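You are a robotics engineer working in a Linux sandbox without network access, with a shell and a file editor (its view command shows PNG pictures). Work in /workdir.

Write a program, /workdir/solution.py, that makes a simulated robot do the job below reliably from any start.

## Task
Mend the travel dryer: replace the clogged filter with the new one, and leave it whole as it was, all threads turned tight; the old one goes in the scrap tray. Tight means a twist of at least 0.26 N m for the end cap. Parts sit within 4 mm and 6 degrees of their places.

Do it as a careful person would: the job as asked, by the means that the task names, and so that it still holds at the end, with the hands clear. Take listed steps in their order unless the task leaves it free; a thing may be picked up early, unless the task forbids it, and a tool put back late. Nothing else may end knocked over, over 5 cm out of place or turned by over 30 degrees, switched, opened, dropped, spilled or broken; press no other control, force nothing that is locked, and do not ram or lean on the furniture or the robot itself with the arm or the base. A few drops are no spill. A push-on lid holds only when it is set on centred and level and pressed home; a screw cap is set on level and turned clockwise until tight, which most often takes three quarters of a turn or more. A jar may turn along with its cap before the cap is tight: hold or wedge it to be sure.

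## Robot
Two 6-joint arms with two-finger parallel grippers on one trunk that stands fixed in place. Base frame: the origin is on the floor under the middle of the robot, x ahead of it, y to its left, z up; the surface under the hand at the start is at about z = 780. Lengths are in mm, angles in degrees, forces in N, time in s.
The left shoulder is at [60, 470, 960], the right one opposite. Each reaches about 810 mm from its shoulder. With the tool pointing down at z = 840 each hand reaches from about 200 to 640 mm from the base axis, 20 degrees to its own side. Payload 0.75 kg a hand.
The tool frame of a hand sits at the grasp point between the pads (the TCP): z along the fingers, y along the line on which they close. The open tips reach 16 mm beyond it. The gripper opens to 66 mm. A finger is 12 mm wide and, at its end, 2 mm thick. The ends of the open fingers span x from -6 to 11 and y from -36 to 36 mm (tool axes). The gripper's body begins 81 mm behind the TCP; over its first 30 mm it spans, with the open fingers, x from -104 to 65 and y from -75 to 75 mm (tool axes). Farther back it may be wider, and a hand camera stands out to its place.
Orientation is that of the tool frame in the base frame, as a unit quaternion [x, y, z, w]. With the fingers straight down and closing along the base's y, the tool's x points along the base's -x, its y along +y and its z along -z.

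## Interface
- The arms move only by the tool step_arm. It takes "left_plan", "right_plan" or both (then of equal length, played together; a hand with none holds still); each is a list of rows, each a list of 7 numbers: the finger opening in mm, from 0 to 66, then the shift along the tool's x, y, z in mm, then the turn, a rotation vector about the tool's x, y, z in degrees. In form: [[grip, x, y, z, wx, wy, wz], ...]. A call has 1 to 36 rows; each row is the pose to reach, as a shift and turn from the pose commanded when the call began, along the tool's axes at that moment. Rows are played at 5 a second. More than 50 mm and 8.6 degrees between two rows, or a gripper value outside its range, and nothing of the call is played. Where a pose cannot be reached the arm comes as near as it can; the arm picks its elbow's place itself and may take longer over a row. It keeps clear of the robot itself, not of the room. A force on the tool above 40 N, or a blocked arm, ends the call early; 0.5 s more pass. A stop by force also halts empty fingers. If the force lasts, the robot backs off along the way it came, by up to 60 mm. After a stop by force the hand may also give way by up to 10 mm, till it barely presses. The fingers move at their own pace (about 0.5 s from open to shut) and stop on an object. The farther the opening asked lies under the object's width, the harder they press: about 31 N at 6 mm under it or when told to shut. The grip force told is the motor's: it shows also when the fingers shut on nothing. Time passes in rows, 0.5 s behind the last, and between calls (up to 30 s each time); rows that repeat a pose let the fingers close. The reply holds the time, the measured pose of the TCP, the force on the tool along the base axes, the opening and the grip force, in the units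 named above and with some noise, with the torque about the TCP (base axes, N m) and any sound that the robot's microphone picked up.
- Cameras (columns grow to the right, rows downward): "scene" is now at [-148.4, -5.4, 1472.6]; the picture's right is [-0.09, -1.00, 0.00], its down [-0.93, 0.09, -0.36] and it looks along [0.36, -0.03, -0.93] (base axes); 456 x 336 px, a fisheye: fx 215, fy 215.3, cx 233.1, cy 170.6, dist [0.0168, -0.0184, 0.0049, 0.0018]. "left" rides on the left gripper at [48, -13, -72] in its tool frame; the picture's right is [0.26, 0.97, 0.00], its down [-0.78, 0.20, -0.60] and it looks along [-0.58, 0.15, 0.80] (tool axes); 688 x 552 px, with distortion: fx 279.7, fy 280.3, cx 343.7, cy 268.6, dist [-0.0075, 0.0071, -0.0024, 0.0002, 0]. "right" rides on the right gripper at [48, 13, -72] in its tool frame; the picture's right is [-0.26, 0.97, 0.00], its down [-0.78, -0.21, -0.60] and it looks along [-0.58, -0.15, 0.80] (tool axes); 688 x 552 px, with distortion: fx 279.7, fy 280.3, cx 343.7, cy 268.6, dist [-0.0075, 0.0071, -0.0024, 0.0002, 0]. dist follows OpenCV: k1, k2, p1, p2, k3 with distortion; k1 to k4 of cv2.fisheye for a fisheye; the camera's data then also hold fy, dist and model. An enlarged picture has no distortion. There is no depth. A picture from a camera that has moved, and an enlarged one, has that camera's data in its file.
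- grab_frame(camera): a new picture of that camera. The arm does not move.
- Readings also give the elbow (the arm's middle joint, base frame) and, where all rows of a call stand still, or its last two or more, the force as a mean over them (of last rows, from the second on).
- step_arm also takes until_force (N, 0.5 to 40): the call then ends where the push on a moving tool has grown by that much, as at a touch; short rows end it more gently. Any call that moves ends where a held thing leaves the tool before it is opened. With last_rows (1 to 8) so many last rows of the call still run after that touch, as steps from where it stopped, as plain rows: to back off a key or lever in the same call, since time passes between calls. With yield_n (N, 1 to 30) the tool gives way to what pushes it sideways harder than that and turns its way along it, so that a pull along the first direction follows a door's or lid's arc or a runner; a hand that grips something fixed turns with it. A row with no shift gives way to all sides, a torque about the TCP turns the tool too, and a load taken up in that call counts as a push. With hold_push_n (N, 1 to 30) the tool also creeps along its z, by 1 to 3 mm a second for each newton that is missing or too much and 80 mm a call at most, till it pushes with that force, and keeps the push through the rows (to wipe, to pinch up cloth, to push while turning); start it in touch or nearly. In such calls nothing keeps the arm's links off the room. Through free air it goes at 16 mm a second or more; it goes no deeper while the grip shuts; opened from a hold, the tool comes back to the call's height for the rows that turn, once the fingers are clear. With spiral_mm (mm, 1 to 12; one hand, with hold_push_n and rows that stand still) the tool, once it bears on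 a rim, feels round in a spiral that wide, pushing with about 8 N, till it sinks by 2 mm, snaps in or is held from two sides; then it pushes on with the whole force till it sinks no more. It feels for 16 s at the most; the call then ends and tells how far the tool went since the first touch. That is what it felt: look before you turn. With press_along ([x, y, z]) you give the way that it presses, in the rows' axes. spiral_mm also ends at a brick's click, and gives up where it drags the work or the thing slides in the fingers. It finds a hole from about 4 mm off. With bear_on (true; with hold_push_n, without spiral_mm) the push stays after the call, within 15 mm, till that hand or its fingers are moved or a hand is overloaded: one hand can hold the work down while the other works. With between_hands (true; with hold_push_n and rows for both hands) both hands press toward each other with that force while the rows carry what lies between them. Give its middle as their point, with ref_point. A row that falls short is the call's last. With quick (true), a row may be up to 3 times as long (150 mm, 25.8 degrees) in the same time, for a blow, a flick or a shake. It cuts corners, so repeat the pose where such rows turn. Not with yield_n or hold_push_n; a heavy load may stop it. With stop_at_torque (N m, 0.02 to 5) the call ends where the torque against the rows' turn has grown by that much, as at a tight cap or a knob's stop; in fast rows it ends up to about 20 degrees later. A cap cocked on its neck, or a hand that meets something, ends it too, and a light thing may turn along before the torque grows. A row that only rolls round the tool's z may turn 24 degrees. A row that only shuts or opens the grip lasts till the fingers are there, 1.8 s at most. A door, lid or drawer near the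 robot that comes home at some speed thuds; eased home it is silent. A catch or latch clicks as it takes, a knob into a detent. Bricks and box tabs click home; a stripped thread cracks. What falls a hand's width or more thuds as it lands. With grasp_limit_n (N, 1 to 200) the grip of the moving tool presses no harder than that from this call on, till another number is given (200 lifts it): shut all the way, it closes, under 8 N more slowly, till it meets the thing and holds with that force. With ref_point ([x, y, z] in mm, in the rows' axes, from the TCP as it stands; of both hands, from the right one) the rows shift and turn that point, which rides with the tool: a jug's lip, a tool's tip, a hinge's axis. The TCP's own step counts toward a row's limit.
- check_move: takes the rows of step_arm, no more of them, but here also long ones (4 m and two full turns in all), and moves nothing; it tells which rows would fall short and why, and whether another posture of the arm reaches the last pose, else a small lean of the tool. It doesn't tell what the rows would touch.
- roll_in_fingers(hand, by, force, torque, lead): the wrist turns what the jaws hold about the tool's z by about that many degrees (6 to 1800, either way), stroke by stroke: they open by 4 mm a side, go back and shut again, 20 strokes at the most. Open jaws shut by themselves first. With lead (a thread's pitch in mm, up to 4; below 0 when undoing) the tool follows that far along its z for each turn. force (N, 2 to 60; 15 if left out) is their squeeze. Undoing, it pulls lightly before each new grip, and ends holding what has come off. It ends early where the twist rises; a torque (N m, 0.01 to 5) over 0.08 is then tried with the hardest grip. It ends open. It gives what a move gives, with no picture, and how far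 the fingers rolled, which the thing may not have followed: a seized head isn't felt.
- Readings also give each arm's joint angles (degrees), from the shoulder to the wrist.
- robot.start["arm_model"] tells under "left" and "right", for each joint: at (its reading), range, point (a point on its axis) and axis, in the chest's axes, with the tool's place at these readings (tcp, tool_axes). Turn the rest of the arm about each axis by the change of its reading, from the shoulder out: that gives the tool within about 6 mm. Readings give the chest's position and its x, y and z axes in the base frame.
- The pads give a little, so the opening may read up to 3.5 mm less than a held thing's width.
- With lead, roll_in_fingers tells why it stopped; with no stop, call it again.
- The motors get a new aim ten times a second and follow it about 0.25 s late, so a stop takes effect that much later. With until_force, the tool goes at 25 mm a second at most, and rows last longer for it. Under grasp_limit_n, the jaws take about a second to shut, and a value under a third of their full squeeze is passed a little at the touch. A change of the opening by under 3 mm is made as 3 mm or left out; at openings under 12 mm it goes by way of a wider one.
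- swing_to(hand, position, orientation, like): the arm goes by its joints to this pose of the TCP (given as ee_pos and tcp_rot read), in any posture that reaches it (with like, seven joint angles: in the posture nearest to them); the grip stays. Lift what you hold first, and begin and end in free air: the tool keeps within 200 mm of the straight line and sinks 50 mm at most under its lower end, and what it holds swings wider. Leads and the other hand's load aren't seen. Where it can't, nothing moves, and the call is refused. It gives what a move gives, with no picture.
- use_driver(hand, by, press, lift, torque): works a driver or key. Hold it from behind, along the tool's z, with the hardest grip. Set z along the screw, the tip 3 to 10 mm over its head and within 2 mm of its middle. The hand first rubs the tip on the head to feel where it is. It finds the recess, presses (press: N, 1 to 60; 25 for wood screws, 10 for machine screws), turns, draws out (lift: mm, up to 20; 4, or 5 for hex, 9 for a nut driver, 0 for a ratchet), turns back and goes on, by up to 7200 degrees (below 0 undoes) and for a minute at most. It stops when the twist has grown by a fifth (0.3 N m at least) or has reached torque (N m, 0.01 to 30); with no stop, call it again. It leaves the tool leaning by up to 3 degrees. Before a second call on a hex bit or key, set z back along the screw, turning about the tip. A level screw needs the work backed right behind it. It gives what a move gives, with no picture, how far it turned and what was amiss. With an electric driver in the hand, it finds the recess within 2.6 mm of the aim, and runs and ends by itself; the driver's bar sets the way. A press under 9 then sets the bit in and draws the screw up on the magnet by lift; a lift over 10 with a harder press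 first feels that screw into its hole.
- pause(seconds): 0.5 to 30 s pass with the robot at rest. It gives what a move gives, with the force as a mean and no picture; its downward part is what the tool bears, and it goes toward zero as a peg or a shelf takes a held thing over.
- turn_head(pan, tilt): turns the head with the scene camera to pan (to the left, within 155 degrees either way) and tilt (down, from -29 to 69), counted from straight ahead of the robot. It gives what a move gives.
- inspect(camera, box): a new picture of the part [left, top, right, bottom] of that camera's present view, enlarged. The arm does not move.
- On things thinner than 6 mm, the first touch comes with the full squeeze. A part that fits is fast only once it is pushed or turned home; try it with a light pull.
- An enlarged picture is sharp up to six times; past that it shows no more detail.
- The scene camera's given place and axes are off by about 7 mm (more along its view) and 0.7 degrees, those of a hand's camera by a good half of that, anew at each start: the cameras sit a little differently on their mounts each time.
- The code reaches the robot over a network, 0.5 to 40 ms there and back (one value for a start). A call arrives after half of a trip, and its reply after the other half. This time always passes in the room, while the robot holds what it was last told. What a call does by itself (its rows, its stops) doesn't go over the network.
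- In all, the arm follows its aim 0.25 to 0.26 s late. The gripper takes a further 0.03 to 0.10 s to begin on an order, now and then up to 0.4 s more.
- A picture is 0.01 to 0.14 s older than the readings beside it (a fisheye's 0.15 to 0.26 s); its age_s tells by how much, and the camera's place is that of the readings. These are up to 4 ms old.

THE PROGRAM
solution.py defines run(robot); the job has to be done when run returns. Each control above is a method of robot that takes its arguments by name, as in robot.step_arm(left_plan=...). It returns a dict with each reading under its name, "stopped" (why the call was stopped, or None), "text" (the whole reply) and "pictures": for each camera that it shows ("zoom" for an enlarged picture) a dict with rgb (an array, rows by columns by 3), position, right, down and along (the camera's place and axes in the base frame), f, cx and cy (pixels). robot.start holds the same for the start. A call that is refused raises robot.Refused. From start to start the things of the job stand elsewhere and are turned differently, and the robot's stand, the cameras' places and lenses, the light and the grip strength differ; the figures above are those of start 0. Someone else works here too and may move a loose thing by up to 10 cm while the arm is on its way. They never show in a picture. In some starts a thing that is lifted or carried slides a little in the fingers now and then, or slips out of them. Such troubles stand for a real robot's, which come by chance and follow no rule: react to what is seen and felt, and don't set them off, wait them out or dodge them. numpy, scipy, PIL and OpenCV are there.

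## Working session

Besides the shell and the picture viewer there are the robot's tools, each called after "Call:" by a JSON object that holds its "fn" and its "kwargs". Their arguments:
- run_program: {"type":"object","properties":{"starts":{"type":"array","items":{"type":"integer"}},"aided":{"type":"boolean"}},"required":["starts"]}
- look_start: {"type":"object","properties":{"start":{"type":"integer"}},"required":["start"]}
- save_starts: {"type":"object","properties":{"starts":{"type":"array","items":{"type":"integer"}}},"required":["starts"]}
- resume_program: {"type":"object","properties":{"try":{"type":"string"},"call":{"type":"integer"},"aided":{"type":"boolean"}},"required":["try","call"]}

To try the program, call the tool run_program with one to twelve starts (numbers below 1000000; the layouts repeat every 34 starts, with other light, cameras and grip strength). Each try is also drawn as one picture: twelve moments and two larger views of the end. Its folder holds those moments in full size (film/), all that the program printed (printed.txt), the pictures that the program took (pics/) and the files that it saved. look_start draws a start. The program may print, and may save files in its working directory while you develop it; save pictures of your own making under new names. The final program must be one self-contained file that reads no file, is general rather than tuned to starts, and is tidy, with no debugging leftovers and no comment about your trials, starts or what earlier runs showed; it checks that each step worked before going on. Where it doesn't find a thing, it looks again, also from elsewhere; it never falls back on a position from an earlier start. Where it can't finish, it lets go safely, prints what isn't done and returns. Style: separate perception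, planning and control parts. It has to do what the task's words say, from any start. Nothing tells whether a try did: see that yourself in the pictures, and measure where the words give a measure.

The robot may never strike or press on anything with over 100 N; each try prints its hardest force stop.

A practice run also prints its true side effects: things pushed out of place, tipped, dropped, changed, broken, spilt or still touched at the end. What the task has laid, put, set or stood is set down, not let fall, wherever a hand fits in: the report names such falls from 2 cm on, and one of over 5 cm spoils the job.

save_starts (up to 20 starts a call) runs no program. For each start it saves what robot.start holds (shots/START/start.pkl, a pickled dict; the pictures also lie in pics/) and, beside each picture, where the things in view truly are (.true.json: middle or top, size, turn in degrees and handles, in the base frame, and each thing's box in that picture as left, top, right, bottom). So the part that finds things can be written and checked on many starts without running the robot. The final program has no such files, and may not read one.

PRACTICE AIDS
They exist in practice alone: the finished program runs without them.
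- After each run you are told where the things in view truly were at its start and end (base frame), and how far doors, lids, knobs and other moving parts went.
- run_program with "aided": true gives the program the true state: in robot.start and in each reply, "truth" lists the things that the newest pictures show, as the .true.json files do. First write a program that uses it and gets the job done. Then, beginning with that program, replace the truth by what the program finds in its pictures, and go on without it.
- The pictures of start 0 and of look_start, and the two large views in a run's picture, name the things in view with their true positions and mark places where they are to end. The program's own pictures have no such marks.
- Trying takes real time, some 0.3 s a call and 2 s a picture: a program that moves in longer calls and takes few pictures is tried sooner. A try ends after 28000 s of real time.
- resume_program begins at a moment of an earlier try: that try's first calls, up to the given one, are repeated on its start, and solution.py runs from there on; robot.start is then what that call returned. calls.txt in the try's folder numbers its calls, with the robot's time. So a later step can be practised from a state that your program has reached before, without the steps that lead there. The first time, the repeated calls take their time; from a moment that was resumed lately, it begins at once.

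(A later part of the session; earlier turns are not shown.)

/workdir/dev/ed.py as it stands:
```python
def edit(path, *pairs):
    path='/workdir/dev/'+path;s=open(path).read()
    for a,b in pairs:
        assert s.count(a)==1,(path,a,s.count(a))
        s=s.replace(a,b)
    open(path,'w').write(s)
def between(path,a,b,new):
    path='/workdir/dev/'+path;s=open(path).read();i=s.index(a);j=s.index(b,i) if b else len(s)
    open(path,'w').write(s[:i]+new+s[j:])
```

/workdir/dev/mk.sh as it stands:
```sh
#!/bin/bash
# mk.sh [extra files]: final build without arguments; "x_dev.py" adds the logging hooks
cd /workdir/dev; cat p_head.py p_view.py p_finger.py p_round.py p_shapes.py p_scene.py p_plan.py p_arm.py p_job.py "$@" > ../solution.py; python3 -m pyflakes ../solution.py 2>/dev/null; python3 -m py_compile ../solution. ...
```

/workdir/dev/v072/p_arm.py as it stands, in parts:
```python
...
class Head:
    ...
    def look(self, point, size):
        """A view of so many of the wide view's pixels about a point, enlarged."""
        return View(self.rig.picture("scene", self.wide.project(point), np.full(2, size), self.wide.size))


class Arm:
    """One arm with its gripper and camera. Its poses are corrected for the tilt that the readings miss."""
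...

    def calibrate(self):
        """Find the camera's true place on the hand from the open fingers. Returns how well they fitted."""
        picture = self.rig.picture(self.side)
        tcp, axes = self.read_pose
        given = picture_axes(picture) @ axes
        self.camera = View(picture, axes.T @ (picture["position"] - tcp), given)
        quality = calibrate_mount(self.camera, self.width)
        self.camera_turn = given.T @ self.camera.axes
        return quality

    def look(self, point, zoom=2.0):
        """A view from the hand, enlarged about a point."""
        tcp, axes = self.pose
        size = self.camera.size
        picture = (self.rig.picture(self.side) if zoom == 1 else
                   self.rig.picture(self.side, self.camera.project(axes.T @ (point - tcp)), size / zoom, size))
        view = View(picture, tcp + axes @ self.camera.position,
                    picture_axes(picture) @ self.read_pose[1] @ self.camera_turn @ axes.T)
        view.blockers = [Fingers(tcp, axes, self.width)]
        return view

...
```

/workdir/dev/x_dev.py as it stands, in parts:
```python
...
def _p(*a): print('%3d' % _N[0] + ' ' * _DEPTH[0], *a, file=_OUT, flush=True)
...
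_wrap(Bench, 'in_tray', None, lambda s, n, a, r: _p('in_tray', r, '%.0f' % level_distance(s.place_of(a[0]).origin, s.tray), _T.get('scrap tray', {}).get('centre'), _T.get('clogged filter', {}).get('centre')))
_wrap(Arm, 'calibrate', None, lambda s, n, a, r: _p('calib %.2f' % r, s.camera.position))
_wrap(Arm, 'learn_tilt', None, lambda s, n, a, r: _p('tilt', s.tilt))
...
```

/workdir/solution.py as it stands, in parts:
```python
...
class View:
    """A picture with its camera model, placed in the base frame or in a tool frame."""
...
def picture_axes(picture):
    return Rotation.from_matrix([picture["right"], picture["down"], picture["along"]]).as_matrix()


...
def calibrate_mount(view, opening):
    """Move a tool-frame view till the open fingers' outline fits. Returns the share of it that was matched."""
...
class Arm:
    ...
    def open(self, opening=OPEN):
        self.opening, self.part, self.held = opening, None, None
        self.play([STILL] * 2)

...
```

Call:
{"fn": "run_program", "kwargs": {"starts": [356,357,358,359,360,361,362,363,364,365,366,367], "aided": true}}

```text
start 356: the program ran to its end; ended at 556 s after 389 calls; force stops 0; side effects: none; picture: runs/075_start356/film.png
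truly, at the start (base frame, mm): dryer stand middle [416.0, 32.0, 838.0], turned -80.0 degrees; cordless travel dryer middle [420.0, 12.0, 872.0], turned -80.0 degrees; new filter middle [373.0, 201.0, 799.0], turned -95.0 degrees; mesh cover middle [409.0, 72.0, 932.0], turned -80.0 degrees; end cap middle [409.0, 71.0, 952.0], turned -80.0 degrees; scrap tray top [344.0, -196.0, 784.0], turned -111.0 degrees; scrap tray middle [344.0, -196.0, 793.0], turned -111.0 degrees; filter board middle [373.0, 201.0, 784.0], turned -95.0 degrees
truly, at the end (base frame, mm): dryer stand middle [416.0, 32.0, 838.0], turned -80.0 degrees; cordless travel dryer middle [420.0, 11.0, 872.0], turned -80.0 degrees; mesh cover middle [409.0, 70.0, 932.0], turned -81.0 degrees; end cap middle [409.0, 71.0, 952.0], turned -85.0 degrees; clogged filter middle [338.0, -197.0, 795.0], turned -123.0 degrees; scrap tray top [345.0, -199.0, 784.0], turned -111.0 degrees; scrap tray middle [345.0, -199.0, 793.0], turned -111.0 degrees; filter board middle [373.0, 201.0, 784.0], turned -95.0 degrees; tail comb middle [295.0, -570.0, 759.0], turned -82.0 degrees
truly, parts that move: sideboard top drawer slides from 0 (shut) to 400 (open) mm: 0 at the start, 0 to 0 on the way, 0 at the end; sideboard right door turns from 0 (shut) to 88 (open) degrees: 0 at the start, 0 to 0 on the way, 0 at the end
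The dryer is mended.

start 357: the program ran to its end; ended at 548 s after 389 calls; force stops 0; side effects: none; picture: runs/075_start357/film.png
truly, at the start (base frame, mm): dryer stand middle [315.0, 21.0, 838.0], turned -96.0 degrees; cordless travel dryer middle [313.0, 1.0, 872.0], turned -96.0 degrees; new filter middle [337.0, 229.0, 799.0], turned -62.0 degrees; mesh cover middle [319.0, 61.0, 932.0], turned -96.0 degrees; end cap middle [319.0, 61.0, 952.0], turned -96.0 degrees; scrap tray top [311.0, -206.0, 784.0], turned -82.0 degrees; scrap tray middle [311.0, -206.0, 793.0], turned -82.0 degrees; filter board middle [337.0, 229.0, 784.0], turned -62.0 degrees; dryer leaflet middle [640.0, 12.0, 913.0], turned -85.0 degrees
truly, at the end (base frame, mm): dryer stand middle [315.0, 21.0, 838.0], turned -96.0 degrees; cordless travel dryer middle [312.0, 1.0, 872.0], turned -96.0 degrees; mesh cover middle [319.0, 61.0, 932.0], turned -98.0 degrees; end cap middle [319.0, 61.0, 952.0], turned -107.0 degrees; clogged filter middle [311.0, -205.0, 795.0], turned -144.0 degrees; scrap tray top [311.0, -206.0, 784.0], turned -82.0 degrees; filter board middle [337.0, 229.0, 784.0], turned -62.0 degrees; scrap tray middle [311.0, -206.0, 793.0], turned -82.0 degrees; tail comb middle [245.0, -570.0, 759.0], turned -82.0 degrees; hairbrush middle [563.0, 486.0, 796.0], turned 9.0 degrees; hairbrush middle [574.0, 340.0, 796.0], turned 1.0 degrees; hair clump middle [635.0, 498.0, 816.0]; hair clump middle [646.0, 342.0, 814.0]
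The dryer is mended.

start 358: the program ran to its end; ended at 585 s after 415 calls; force stops 0; side effects: none; picture: runs/075_start358/film.png
truly, at the start (base frame, mm): dryer stand middle [406.0, 71.0, 838.0], turned -95.0 degrees; cordless travel dryer middle [405.0, 51.0, 872.0], turned -95.0 degrees; new filter middle [329.0, 252.0, 799.0], turned -123.0 degrees; mesh cover middle [410.0, 111.0, 932.0], turned -95.0 degrees; end cap middle [410.0, 111.0, 952.0], turned -95.0 degrees; scrap tray top [307.0, -123.0, 784.0], turned -90.0 degrees; filter board middle [329.0, 252.0, 784.0], turned -123.0 degrees; scrap tray middle [307.0, -123.0, 793.0], turned -90.0 degrees; dryer leaflet middle [634.0, 17.0, 913.0], turned -98.0 degrees; hairbrush middle [574.0, 390.0, 796.0], turned 1.0 degrees; hair clump middle [646.0, 392.0, 814.0]
truly, at the end (base frame, mm): dryer stand middle [406.0, 71.0, 838.0], turned -95.0 degrees; cordless travel dryer middle [405.0, 50.0, 872.0], turned -95.0 degrees; mesh cover middle [411.0, 112.0, 932.0], turned -93.0 degrees; end cap middle [410.0, 110.0, 952.0], turned -99.0 degrees; clogged filter middle [307.0, -122.0, 795.0], turned -99.0 degrees; scrap tray top [307.0, -123.0, 784.0], turned -90.0 degrees; filter board middle [329.0, 252.0, 784.0], turned -123.0 degrees; tail comb middle [245.0, -520.0, 759.0], turned -82.0 degrees; scrap tray middle [307.0, -123.0, 793.0], turned -90.0 degrees; hairbrush middle [574.0, 390.0, 796.0], turned 1.0 degrees; hairbrush middle [563.0, 536.0, 796.0], turned 9.0 degrees; hair clump middle [646.0, 392.0, 814.0]; sideboard top drawer middle [392.0, 502.0, 640.0], slid to 0.0 (shut 0.0, open 400.0)
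truly, parts that move: sideboard top drawer slides from 0 (shut) to 400 (open) mm: 0 at the start, 0 to 0 on the way, 0 at the end
Trouble: the mesh cover isn't where it was.
The dryer is mended.

start 359: the program ran to its end; ended at 596 s after 415 calls; force stops 0; side effects: none; picture: runs/075_start359/film.png
truly, at the start (base frame, mm): dryer stand middle [407.0, 12.0, 838.0], turned -114.0 degrees; cordless travel dryer middle [398.0, -6.0, 872.0], turned -114.0 degrees; new filter middle [379.0, 206.0, 799.0], turned -83.0 degrees; mesh cover middle [423.0, 49.0, 932.0], turned -114.0 degrees; end cap middle [423.0, 49.0, 952.0], turned -114.0 degrees; scrap tray top [380.0, -192.0, 784.0], turned -101.0 degrees; filter board middle [379.0, 206.0, 784.0], turned -83.0 degrees; scrap tray middle [380.0, -192.0, 793.0], turned -101.0 degrees; dryer leaflet middle [670.0, -17.0, 913.0], turned -103.0 degrees
truly, at the end (base frame, mm): dryer stand middle [407.0, 12.0, 838.0], turned -115.0 degrees; cordless travel dryer middle [398.0, -7.0, 872.0], turned -115.0 degrees; mesh cover middle [423.0, 48.0, 932.0], turned -118.0 degrees; end cap middle [423.0, 48.0, 952.0], turned -115.0 degrees; clogged filter middle [381.0, -195.0, 795.0], turned -99.0 degrees; scrap tray top [380.0, -192.0, 784.0], turned -101.0 degrees; filter board middle [379.0, 206.0, 784.0], turned -83.0 degrees; scrap tray middle [380.0, -192.0, 793.0], turned -101.0 degrees; tail comb middle [295.0, -570.0, 759.0], turned -82.0 degrees
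truly, parts that move: sideboard top drawer slides from 0 (shut) to 400 (open) mm: 0 at the start, 0 to 0 on the way, 0 at the end; sideboard right door turns from 0 (shut) to 88 (open) degrees: 0 at the start, 0 to 0 on the way, 0 at the end
The dryer is mended.

start 360: the program ran to its end; ended at 517 s after 354 calls; force stops 0; side effects: none; picture: runs/075_start360/film.png
truly, at the start (base frame, mm): dryer stand middle [359.0, -56.0, 838.0], turned -82.0 degrees; cordless travel dryer middle [362.0, -76.0, 872.0], turned -82.0 degrees; new filter middle [298.0, 128.0, 799.0], turned -66.0 degrees; mesh cover middle [354.0, -16.0, 932.0], turned -82.0 degrees; end cap middle [354.0, -16.0, 952.0], turned -82.0 degrees; scrap tray top [322.0, -286.0, 784.0], turned -123.0 degrees; scrap tray middle [322.0, -286.0, 793.0], turned -123.0 degrees; filter board middle [298.0, 128.0, 784.0], turned -66.0 degrees; dryer leaflet middle [662.0, -86.0, 913.0], turned -70.0 degrees
truly, at the end (base frame, mm): dryer stand middle [359.0, -56.0, 838.0], turned -82.0 degrees; cordless travel dryer middle [362.0, -77.0, 872.0], turned -83.0 degrees; new filter middle [354.0, -17.0, 931.0], turned -62.0 degrees; mesh cover middle [353.0, -18.0, 932.0], turned -73.0 degrees; end cap middle [354.0, -17.0, 952.0], turned -86.0 degrees; clogged filter middle [322.0, -287.0, 795.0], turned -100.0 degrees; scrap tray top [322.0, -287.0, 784.0], turned -123.0 degrees; scrap tray middle [322.0, -287.0, 793.0], turned -123.0 degrees; filter board middle [298.0, 128.0, 784.0], turned -66.0 degrees; hairbrush middle [563.0, 386.0, 796.0], turned 9.0 degrees; hair clump middle [635.0, 398.0, 816.0]; tail comb middle [245.0, -670.0, 759.0], turned -82.0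 degrees; hairbrush middle [574.0, 240.0, 796.0], turned 1.0 degrees
The dryer is mended.

start 361: the program ran to its end; ended at 510 s after 365 calls; force stops 0; side effects: none; picture: runs/075_start361/film.png
truly, at the start (base frame, mm): dryer stand middle [356.0, -51.0, 838.0], turned -63.0 degrees; cordless travel dryer middle [365.0, -70.0, 872.0], turned -63.0 degrees; new filter middle [303.0, 134.0, 799.0], turned -92.0 degrees; mesh cover middle [338.0, -16.0, 932.0], turned -63.0 degrees; end cap middle [338.0, -16.0, 952.0], turned -63.0 degrees; scrap tray top [317.0, -269.0, 784.0], turned -66.0 degrees; filter board middle [303.0, 134.0, 784.0], turned -92.0 degrees; scrap tray middle [317.0, -269.0, 793.0], turned -66.0 degrees; dryer leaflet middle [643.0, -122.0, 913.0], turned -96.0 degrees
truly, at the end (base frame, mm): dryer stand middle [356.0, -51.0, 838.0], turned -63.0 degrees; cordless travel dryer middle [366.0, -70.0, 872.0], turned -64.0 degrees; new filter middle [338.0, -17.0, 931.0], turned -84.0 degrees; mesh cover middle [337.0, -18.0, 932.0], turned -63.0 degrees; end cap middle [339.0, -16.0, 952.0], turned -65.0 degrees; clogged filter middle [312.0, -271.0, 795.0], turned -86.0 degrees; scrap tray top [317.0, -269.0, 784.0], turned -66.0 degrees; scrap tray middle [317.0, -269.0, 793.0], turned -66.0 degrees; filter board middle [303.0, 134.0, 784.0], turned -92.0 degrees; hairbrush middle [563.0, 386.0, 796.0], turned 9.0 degrees; hair clump middle [635.0, 398.0, 816.0]; tail comb middle [245.0, -670.0, 759.0], turned -82.0 degrees; hairbrush middle [574.0, 240.0, 796.0], turned 1.0 degrees
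The dryer is mended.

start 362: the program ran to its end; ended at 558 s after 398 calls; force stops 0; side effects: none; picture: runs/075_start362/film.png
truly, at the start (base frame, mm): dryer stand middle [317.0, -78.0, 838.0], turned -51.0 degrees; cordless travel dryer middle [330.0, -94.0, 872.0], turned -51.0 degrees; new filter middle [311.0, 130.0, 799.0], turned -70.0 degrees; mesh cover middle [292.0, -47.0, 932.0], turned -51.0 degrees; end cap middle [292.0, -47.0, 952.0], turned -51.0 degrees; scrap tray top [329.0, -290.0, 784.0], turned -95.0 degrees; filter board middle [311.0, 130.0, 784.0], turned -70.0 degrees; scrap tray middle [329.0, -290.0, 793.0], turned -95.0 degrees
truly, at the end (base frame, mm): dryer stand middle [317.0, -78.0, 838.0], turned -51.0 degrees; cordless travel dryer middle [330.0, -95.0, 872.0], turned -51.0 degrees; mesh cover middle [292.0, -48.0, 932.0], turned -78.0 degrees; end cap middle [292.0, -48.0, 952.0], turned -53.0 degrees; clogged filter middle [325.0, -290.0, 795.0], turned -106.0 degrees; scrap tray top [329.0, -290.0, 784.0], turned -95.0 degrees; scrap tray middle [329.0, -290.0, 793.0], turned -95.0 degrees; filter board middle [311.0, 130.0, 784.0], turned -70.0 degrees; hairbrush middle [563.0, 386.0, 796.0], turned 9.0 degrees; hair clump middle [635.0, 398.0, 816.0]; tail comb middle [245.0, -670.0, 759.0], turned -82.0 degrees; hairbrush middle [574.0, 240.0, 796.0], turned 1.0 degrees
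The dryer is mended.

start 363: the program ran to its end; ended at 510 s after 360 calls; force stops 0; side effects: none; picture: runs/075_start363/film.png
truly, at the start (base frame, mm): dryer stand middle [337.0, -6.0, 838.0], turned -115.0 degrees; cordless travel dryer middle [328.0, -25.0, 872.0], turned -115.0 degrees; new filter middle [349.0, 181.0, 799.0], turned -92.0 degrees; mesh cover middle [353.0, 30.0, 932.0], turned -115.0 degrees; end cap middle [353.0, 30.0, 952.0], turned -115.0 degrees; scrap tray top [297.0, -257.0, 784.0], turned -92.0 degrees; filter board middle [349.0, 181.0, 784.0], turned -92.0 degrees; scrap tray middle [297.0, -257.0, 793.0], turned -92.0 degrees; dryer leaflet middle [620.0, -60.0, 913.0], turned -104.0 degrees
truly, at the end (base frame, mm): dryer stand middle [337.0, -6.0, 838.0], turned -115.0 degrees; cordless travel dryer middle [328.0, -25.0, 872.0], turned -115.0 degrees; mesh cover middle [354.0, 29.0, 932.0], turned -111.0 degrees; end cap middle [354.0, 30.0, 952.0], turned -112.0 degrees; clogged filter middle [302.0, -257.0, 795.0], turned -161.0 degrees; scrap tray top [297.0, -257.0, 784.0], turned -92.0 degrees; scrap tray middle [297.0, -257.0, 793.0], turned -92.0 degrees; filter board middle [349.0, 181.0, 784.0], turned -92.0 degrees; tail comb middle [245.0, -620.0, 759.0], turned -82.0 degrees; hairbrush middle [563.0, 436.0, 796.0], turned 9.0 degrees; hair clump middle [635.0, 448.0, 816.0]; hairbrush middle [574.0, 290.0, 796.0], turned 1.0 degrees; hair clump middle [646.0, 292.0, 814.0]
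The dryer is mended.

start 364: the program ran to its end; ended at 631 s after 429 calls; force stops 0; side effects: none; picture: runs/075_start364/film.png
truly, at the start (base frame, mm): dryer stand middle [424.0, 57.0, 838.0], turned -147.0 degrees; cordless travel dryer middle [406.0, 46.0, 872.0], turned -147.0 degrees; new filter middle [422.0, 268.0, 799.0], turned -86.0 degrees; mesh cover middle [457.0, 79.0, 932.0], turned -147.0 degrees; end cap middle [457.0, 79.0, 952.0], turned -147.0 degrees; scrap tray top [410.0, -131.0, 784.0], turned -102.0 degrees; filter board middle [422.0, 268.0, 784.0], turned -86.0 degrees; scrap tray middle [410.0, -131.0, 793.0], turned -102.0 degrees
truly, at the end (base frame, mm): dryer stand middle [424.0, 57.0, 838.0], turned -147.0 degrees; cordless travel dryer middle [406.0, 46.0, 872.0], turned -147.0 degrees; new filter middle [456.0, 78.0, 931.0], turned -101.0 degrees; mesh cover middle [456.0, 77.0, 932.0], turned -150.0 degrees; end cap middle [457.0, 78.0, 952.0], turned -123.0 degrees; clogged filter middle [410.0, -131.0, 795.0], turned 172.0 degrees; scrap tray top [409.0, -125.0, 784.0], turned -102.0 degrees; filter board middle [422.0, 268.0, 784.0], turned -86.0 degrees; tail comb middle [345.0, -520.0, 759.0], turned -82.0 degrees; scrap tray middle [409.0, -125.0, 793.0], turned -102.0 degrees
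truly, parts that move: sideboard top drawer slides from 0 (shut) to 400 (open) mm: 0 at the start, 0 to 0 on the way, 0 at the end; sideboard middle drawer slides from 0 (shut) to 400 (open) mm: 0 at the start, 0 to 0 on the way, 0 at the end; sideboard right door turns from 0 (shut) to 88 (open) degrees: 0 at the start, 0 to 0 on the way, 0 at the end
The dryer is mended.

start 365: the program ran to its end; ended at 545 s after 384 calls; force stops 0; side effects: none; picture: runs/075_start365/film.png
truly, at the start (base frame, mm): dryer stand middle [346.0, -47.0, 838.0], turned -88.0 degrees; cordless travel dryer middle [347.0, -68.0, 872.0], turned -88.0 degrees; new filter middle [327.0, 139.0, 799.0], turned -94.0 degrees; mesh cover middle [344.0, -7.0, 932.0], turned -88.0 degrees; end cap middle [344.0, -7.0, 952.0], turned -88.0 degrees; scrap tray top [313.0, -282.0, 784.0], turned -105.0 degrees; scrap tray middle [313.0, -282.0, 793.0], turned -105.0 degrees; filter board middle [327.0, 139.0, 784.0], turned -94.0 degrees; dryer leaflet middle [661.0, -70.0, 913.0], turned -99.0 degrees
truly, at the end (base frame, mm): dryer stand middle [346.0, -47.0, 838.0], turned -88.0 degrees; cordless travel dryer middle [347.0, -68.0, 872.0], turned -88.0 degrees; new filter middle [344.0, -7.0, 931.0], turned -117.0 degrees; mesh cover middle [344.0, -6.0, 932.0], turned -90.0 degrees; end cap middle [345.0, -8.0, 952.0], turned -88.0 degrees; clogged filter middle [311.0, -282.0, 795.0], turned -139.0 degrees; scrap tray top [312.0, -282.0, 784.0], turned -105.0 degrees; scrap tray middle [312.0, -282.0, 793.0], turned -105.0 degrees; filter board middle [327.0, 139.0, 784.0], turned -94.0 degrees; hairbrush middle [563.0, 386.0, 796.0], turned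 9.0 degrees; tail comb middle [245.0, -670.0, 759.0], turned -82.0 degrees; hair clump middle [635.0, 398.0, 816.0]; hairbrush middle [574.0, 240.0, 796.0], turned 1.0 degrees
truly, parts that move: sideboard top drawer slides from 0 (shut) to 400 (open) mm: 0 at the start, 0 to 0 on the way, 0 at the end
The dryer is mended.

start 366: the program ran to its end; ended at 608 s after 403 calls; force stops 0; side effects: none; picture: runs/075_start366/film.png
truly, at the start (base frame, mm): dryer stand middle [329.0, -35.0, 838.0], turned -100.0 degrees; cordless travel dryer middle [326.0, -56.0, 872.0], turned -100.0 degrees; new filter middle [312.0, 176.0, 799.0], turned -60.0 degrees; mesh cover middle [336.0, 4.0, 932.0], turned -100.0 degrees; end cap middle [336.0, 4.0, 952.0], turned -100.0 degrees; scrap tray top [321.0, -248.0, 784.0], turned -94.0 degrees; filter board middle [312.0, 176.0, 784.0], turned -60.0 degrees; scrap tray middle [321.0, -248.0, 793.0], turned -94.0 degrees
truly, at the end (base frame, mm): dryer stand middle [329.0, -35.0, 838.0], turned -100.0 degrees; cordless travel dryer middle [325.0, -56.0, 872.0], turned -101.0 degrees; new filter middle [337.0, 4.0, 931.0], turned -49.0 degrees; mesh cover middle [336.0, 5.0, 932.0], turned -145.0 degrees; end cap middle [336.0, 3.0, 952.0], turned -109.0 degrees; clogged filter middle [324.0, -250.0, 795.0], turned -129.0 degrees; scrap tray top [321.0, -248.0, 784.0], turned -94.0 degrees; scrap tray middle [321.0, -248.0, 793.0], turned -94.0 degrees; filter board middle [312.0, 176.0, 784.0], turned -60.0 degrees; tail comb middle [245.0, -620.0, 759.0], turned -82.0 degrees; hairbrush middle [563.0, 436.0, 796.0], turned 9.0 degrees; hair clump middle [635.0, 448.0, 816.0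]; hairbrush middle [574.0, 290.0, 796.0], turned 1.0 degrees; hair clump middle [646.0, 292.0, 814.0]
Trouble: the left arm was stopped: stopped in row 4 (left hand): the held thing left the tool; the commanded pose is now the measured one.
The dryer is mended.

start 367: the program ran to its end; ended at 512 s after 357 calls; force stops 0; side effects: none; picture: runs/075_start367/film.png
truly, at the start (base frame, mm): dryer stand middle [386.0, 166.0, 838.0], turned -81.0 degrees; cordless travel dryer middle [389.0, 146.0, 872.0], turned -81.0 degrees; new filter middle [387.0, 335.0, 799.0], turned -102.0 degrees; mesh cover middle [380.0, 205.0, 932.0], turned -81.0 degrees; end cap middle [380.0, 205.0, 952.0], turned -81.0 degrees; scrap tray top [354.0, -66.0, 784.0], turned -95.0 degrees; filter board middle [387.0, 335.0, 784.0], turned -102.0 degrees; tail comb middle [295.0, -470.0, 759.0], turned -82.0 degrees
truly, at the end (base frame, mm): dryer stand middle [386.0, 166.0, 838.0], turned -81.0 degrees; cordless travel dryer middle [389.0, 146.0, 872.0], turned -82.0 degrees; mesh cover middle [382.0, 206.0, 932.0], turned -113.0 degrees; end cap middle [380.0, 206.0, 952.0], turned -91.0 degrees; clogged filter middle [349.0, -74.0, 795.0], turned -123.0 degrees; scrap tray top [354.0, -66.0, 784.0], turned -95.0 degrees; filter board middle [387.0, 335.0, 784.0], turned -102.0 degrees; tail comb middle [295.0, -470.0, 759.0], turned -82.0 degrees; scrap tray middle [354.0, -66.0, 793.0], turned -95.0 degrees
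truly, parts that move: sideboard top drawer slides from 0 (shut) to 400 (open) mm: 0 at the start, 0 to 0 on the way, 0 at the end; sideboard right door turns from 0 (shut) to 88 (open) degrees: 0 at the start, 0 to 0 on the way, 0 at the end
The dryer is mended.
```

```bash
cd /workdir; python3 dev/sum.py '075_*' | cut -c1-220; tail -3 solution.py | cut -c1-120
```

```text
075_start356 l0/155 l0/155 on: (0.3,-0.2) (0.9,-0.5) (0.3,30.2) Mz 0.46 F11@351 q: sear0.76 size0.46 on0.63 drye0.53 cap0.64 held0.57 part0.61 off? T tt 1
075_start357 l0/155 l0/155 on: (0.3,-0.1) (1.6,-0.5) (0.1,29.6) Mz 0.45 F10@377 q: sear0.81 size0.51 on0.61 drye0.41 cap0.61 held0.53 part0.63 off? T tt 1
075_start358 l0/155 l0/155 on: (0.6,0.) (0.1,-0.4) (0.2,29.1) Mz 0.52 F10@361 q: sear0.65 size0.57 on0.59 drye0.52 cap0.67 held0.63 part0.04 off? T tt 1
      245 RAISED take Trouble("the mesh cover isn't where it was") cap[311,395,788]/-62/0 cov[494,239,792]/-73/0 old[307,-122,795]/-99/0 new[409,111,931]/-130/0 dry[405,50,872]/-94/0
075_start359 l12/60 l12/60 on: (0.5,0.6) (1.,-0.5) (0.4,29.1) Mz 0.61 F10@ 94 q: sear0.81 size0.60 on0.64 drye0.52 cap0.62 held0.61 part0.71 off? T tt 1
075_start360 r0/155 r0/155 on: (0.1,0.) (1.1,-0.5) (0.2,30.2) Mz 0.51 F10@305 q: sear0.83 size0.49 on0.63 drye0.43 cap0.59 held0.69 part0.67 off? T tt 1
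075_start361 r0/155 r0/155 on: (1.1,-0.) (1.2,-0.6) (0.2,30.1) Mz 0.46 F10@298 q: sear0.83 size0.48 on0.67 drye0.34 cap0.68 held0.64 part0.67 off? T tt 1
075_start362 r0/155 r0/155 on: (0.4,0.3) (1.5,-0.7) (0.1,29.6) Mz 0.4 F9@ 38 q: sear0.84 size0.49 on0.61 drye0.40 cap0.66 held0.60 part0.68 off? T tt 1
075_start363 l0/155 l0/155 on: (0.7,-0.1) (1.3,-0.3) (0.,30.) Mz 0.44 F10@305 q: sear0.84 size0.59 on0.66 drye0.40 cap0.66 held0.61 part0.71 off? T tt 1
075_start364 l12/60 l12/60 on: (0.6,-0.1) (0.6,-0.3) (0.3,30.4) Mz 0.48 F11@ 78 q: sear0.81 size0.49 on0.65 drye0.49 cap0.65 held0.61 part0.69 off? T tt 1
075_start365 r0/155 r0/155 on: (0.8,-0.1) (0.4,-0.5) (0.2,30.) Mz 0.41 F11@337 q: sear0.81 size0.56 on0.67 drye0.32 cap0.67 held0.66 part0.66 off? T tt 1
075_start366 r0/155 r12/60 on: (0.5,-0.1) (1.5,-0.6) (0.2,30.1) Mz 0.51 F11@ 68 q: sear0.75 size0.48 on0.68 drye0.34 cap0.73 held0.67 part0.64 off? T tt 1
      125 ! heard: thud stopped in row 4 (left hand): the held thing left the tool
      125 RAISED hover Trouble('the left arm was stopped: stopped in row 4 (left hand): the held thing left the tool') cap[480,-204,788]/-129/0 cov[437,270,792]/-105/0 old[337,4,931]/-101/0 new[312,176,799]/-60/0 dry[326
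075_start367 l0/155 l0/155 on: (0.5,-0.1) (1.1,-0.6) (0.8,30.9) Mz 0.54 F7@292 q: sear0.84 size0.53 on0.59 drye0.39 cap0.57 held0.59 part0.68 off? T tt 1
    try: _run(robot)
    except Exception: _p(traceback.format_exc()); print(traceback.format_exc()[-300:])
    finally: pickle.dump(_LOG, open('log.pkl', 'wb'))
```

```bash
cd /workdir/dev; ./mk.sh; cd ..; wc -l solution.py; awk 'length>120{print FILENAME": "FNR}' solution.py; python3 -m pyflakes solution.py 2>&1 | head; grep -n -i -E "truth|debug|pickle|open\(['\"]|todo|trial|earlier|start [0-9]|run [0-9]|print\(|import " solution.py; python3 - <<'EOF'
import ast,re
s=open('/workdir/solution.py').read();t=ast.parse(s)
names=[n.name for n in ast.walk(t) if isinstance(n,(ast.FunctionDef,ast.ClassDef))]
names+=[x.id for n in t.body if isinstance(n,ast.Assign) for tg in n.targets for x in ast.walk(tg) if isinstance(x,ast.Name)]
print('unused:',[n for n in names if len(re.findall(r'\b'+n+r'\b',s))<2 and not n.startswith('__')])
EOF
cat dev/p_finger.py; cp solution.py dev/final_076.py; mkdir -p dev/v076; cp dev/p_*.py dev/v076/; md5sum solution.py
```

```text
1869 solution.py
python3.13: No module named pyflakes
11:from dataclasses import dataclass, replace
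12:from itertools import product
14:import cv2
15:import numpy as np
16:from scipy.spatial.transform import Rotation
1855:        print("Not done: " + "; ".join(self.undone()) + "." if self.undone() else "The dryer is mended.")
1863:        print(f"Trouble: {trouble}.")
unused: ['run']

# Outline of the finger on the tool's +y side, with y counted from its pad: start, end, outward direction.
FINGER_EDGES = [((8.89, 3.17, 14.92), (16.64, 19.02, -22.74), (1, 0, 0)),
                ((9.62, -0.06, 15.92), (-0.91, -0.06, 15.96), (0, -1, 0.3)),
                ((-0.91, -0.06, 15.96), (-22.23, 5.88, -42.74), (-1, -1, 0))]
FINGER_HULL = np.array([[11, -0.5, 17], [-2, -0.5, 17], [11, 4, 17], [-2, 4, 17],
                        [21, 0, -40], [21, 32, -40], [-24, 4, -45], [-24, 25, -45]], float)


def finger_points(local, opening, side):
    return (np.asarray(local, float) + [0, opening / 2, 0]) * [1, side, 1]


def finger_outline(opening):
    points, tangents, outwards = [], [], []
    for side in (-1, 1):
        for (start, end, outward), fractions in zip(FINGER_EDGES, (
                np.linspace(0.04, 0.9, 24), np.linspace(0.2, 0.85, 10), np.linspace(0.04, 0.9, 24))):
            start, end = finger_points(start, opening, side), finger_points(end, opening, side)
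            points.append(start + np.outer(fractions, end - start))
            tangents.append(np.tile(unit(end - start), (len(fractions), 1)))
            outwards.append(np.tile(np.multiply(outward, [1, side, 1]), (len(fractions), 1)))
    return np.vstack(points), np.vstack(tangents), np.vstack(outwards)


def calibrate_mount(view, opening):
    """Move a tool-frame view till the open fingers' outline fits. Returns the share of it that was matched."""
    points, tangents, outwards = finger_outline(opening)
    given_position, given_axes = view.position.copy(), view.axes.copy()
    normals = view.normals(points, tangents, outwards)[1]
    shade = cv2.GaussianBlur(np.log(view.grey + 10), (0, 0), view.focal[0] / 140)
    across, along = np.arange(-9, 9.1, 1.0), np.arange(-14, 14.1, 3.5)
    shifts = np.stack(np.meshgrid(across, across, along), -1).reshape(-1, 3) @ view.axes
    pixels = view.project(points[None] - shifts[:, None])
    gap = normals * view.focal[0] / 95
    contrast = np.clip(sample(shade, pixels + gap) - sample(shade, pixels - gap), -0.3, 0.6)
    view.position = given_position + shifts[np.argmax((contrast * view.contains(pixels)).sum(axis=1))]
    cues = np.full(len(points), DARK_INSIDE)
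    for reach in (10, 8, 6, 4, 3, 2, 2):
        pixels, normals = view.normals(points, tangents, outwards)
        offsets, contrast = find_edges(view, pixels, normals, cues, reach)
        seen = view.contains(pixels) & (contrast > 0.08)
        pull = np.r_[given_position - view.position, turn_vector(given_axes.T @ view.axes)]
        step = robust_step(-view.jacobian(points, normals, view.position), offsets, seen * 1.0, reach / 3,
                           np.array([0.02, 0.02, 0.02, 1.5, 1.5, 1.5]), pull)
        view.position = view.position + step[:3]
        view.axes = view.axes @ turn(step[3:]).T
    return float(np.mean((seen & (np.abs(offsets) < 1.0))[view.contains(pixels)]))


class Fingers:
    """A hand's fingers, as something that hides things from its camera."""

    def __init__(self, tcp, axes, opening):
        self.tcp, self.axes, self.opening = tcp, axes, opening

    def hides(self, points, view):
        pixels = view.project(points)
        hidden = np.zeros(len(points), bool)
        for side in (-1, 1):
            corners = view.project(self.tcp + finger_points(FINGER_HULL, self.opening, side) @ self.axes.T)
            hull = cv2.convexHull(corners.astype(np.float32))
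            for i in np.flatnonzero(side * (points - self.tcp) @ self.axes[:, 1] > self.opening / 2 - 1.0):
                hidden[i] |= cv2.pointPolygonTest(hull, tuple(map(float, pixels[i])), True) > -4
        return hidden
50c1993f5edbd0ae42f72e886ee06946  solution.py
```

```bash
cd /workdir; cat runs/0[2-7]*/dev.txt | grep -o "calib [0-9.]*" | awk '{print $2}' | sort -n | awk '{a[NR]=$1} END{print NR, a[1], a[2], a[3], a[int(NR*0.05)], a[int(NR/2)]}'
cd dev; python3 - <<'EOF'
exec(open('ed.py').read())
between('p_arm.py','    def calibrate(self):','    def look(self, point, zoom','''    def calibrate(self):
        """Find the camera's true place on the hand from the open fingers. Where they don't fit, keep the given one."""
        picture = self.rig.picture(self.side)
        tcp, axes = self.read_pose
        mount = axes.T @ (picture["position"] - tcp), picture_axes(picture) @ axes
        self.camera = View(picture, *mount)
        if calibrate_mount(self.camera, self.width) < 0.2:
            self.camera = View(picture, *mount)
        self.camera_turn = mount[1].T @ self.camera.axes

''')
edit('x_dev.py',("_p('calib %.2f' % r, s.camera.position)","_p('calib', s.camera.position)"))
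EOF
./mk.sh; cd ..; awk 'length>120{print FILENAME": "FNR}' solution.py
python3 - <<'EOF'
import pickle,sys,importlib.util,numpy as np
def load(p):
    s=importlib.util.spec_from_file_location('m'+str(abs(hash(p))),p);m=importlib.util.module_from_spec(s);sys.modules[s.name]=m;s.loader.exec_module(m);return m
A,B=load('/workdir/solution.py'),load('/workdir/dev/final_076.py')
L=pickle.load(open('/workdir/runs/075_start360/log.pkl','rb'))
for side in ('left','right'):
    e=next(e for e in L if e['cam']==side)
    class Rig:
        readings=e['read']
        def picture(self,c): return e['pic']
    a,b=A.Arm(Rig(),side),B.Arm(Rig(),side);a.calibrate();b.calibrate()
    print(side,np.abs(a.camera.position-b.camera.position).max(),np.abs(a.camera_turn-b.camera_turn).max())
EOF
cp solution.py dev/final_076.py; cp dev/p_*.py dev/v076/; md5sum solution.py
```

```text
322 0.84 0.91 0.92 0.96 0.99
left 0.0 0.0
right 0.0 0.0
1ac6f6bcaf8b6be4ac6dc76831566ba1  solution.py
```

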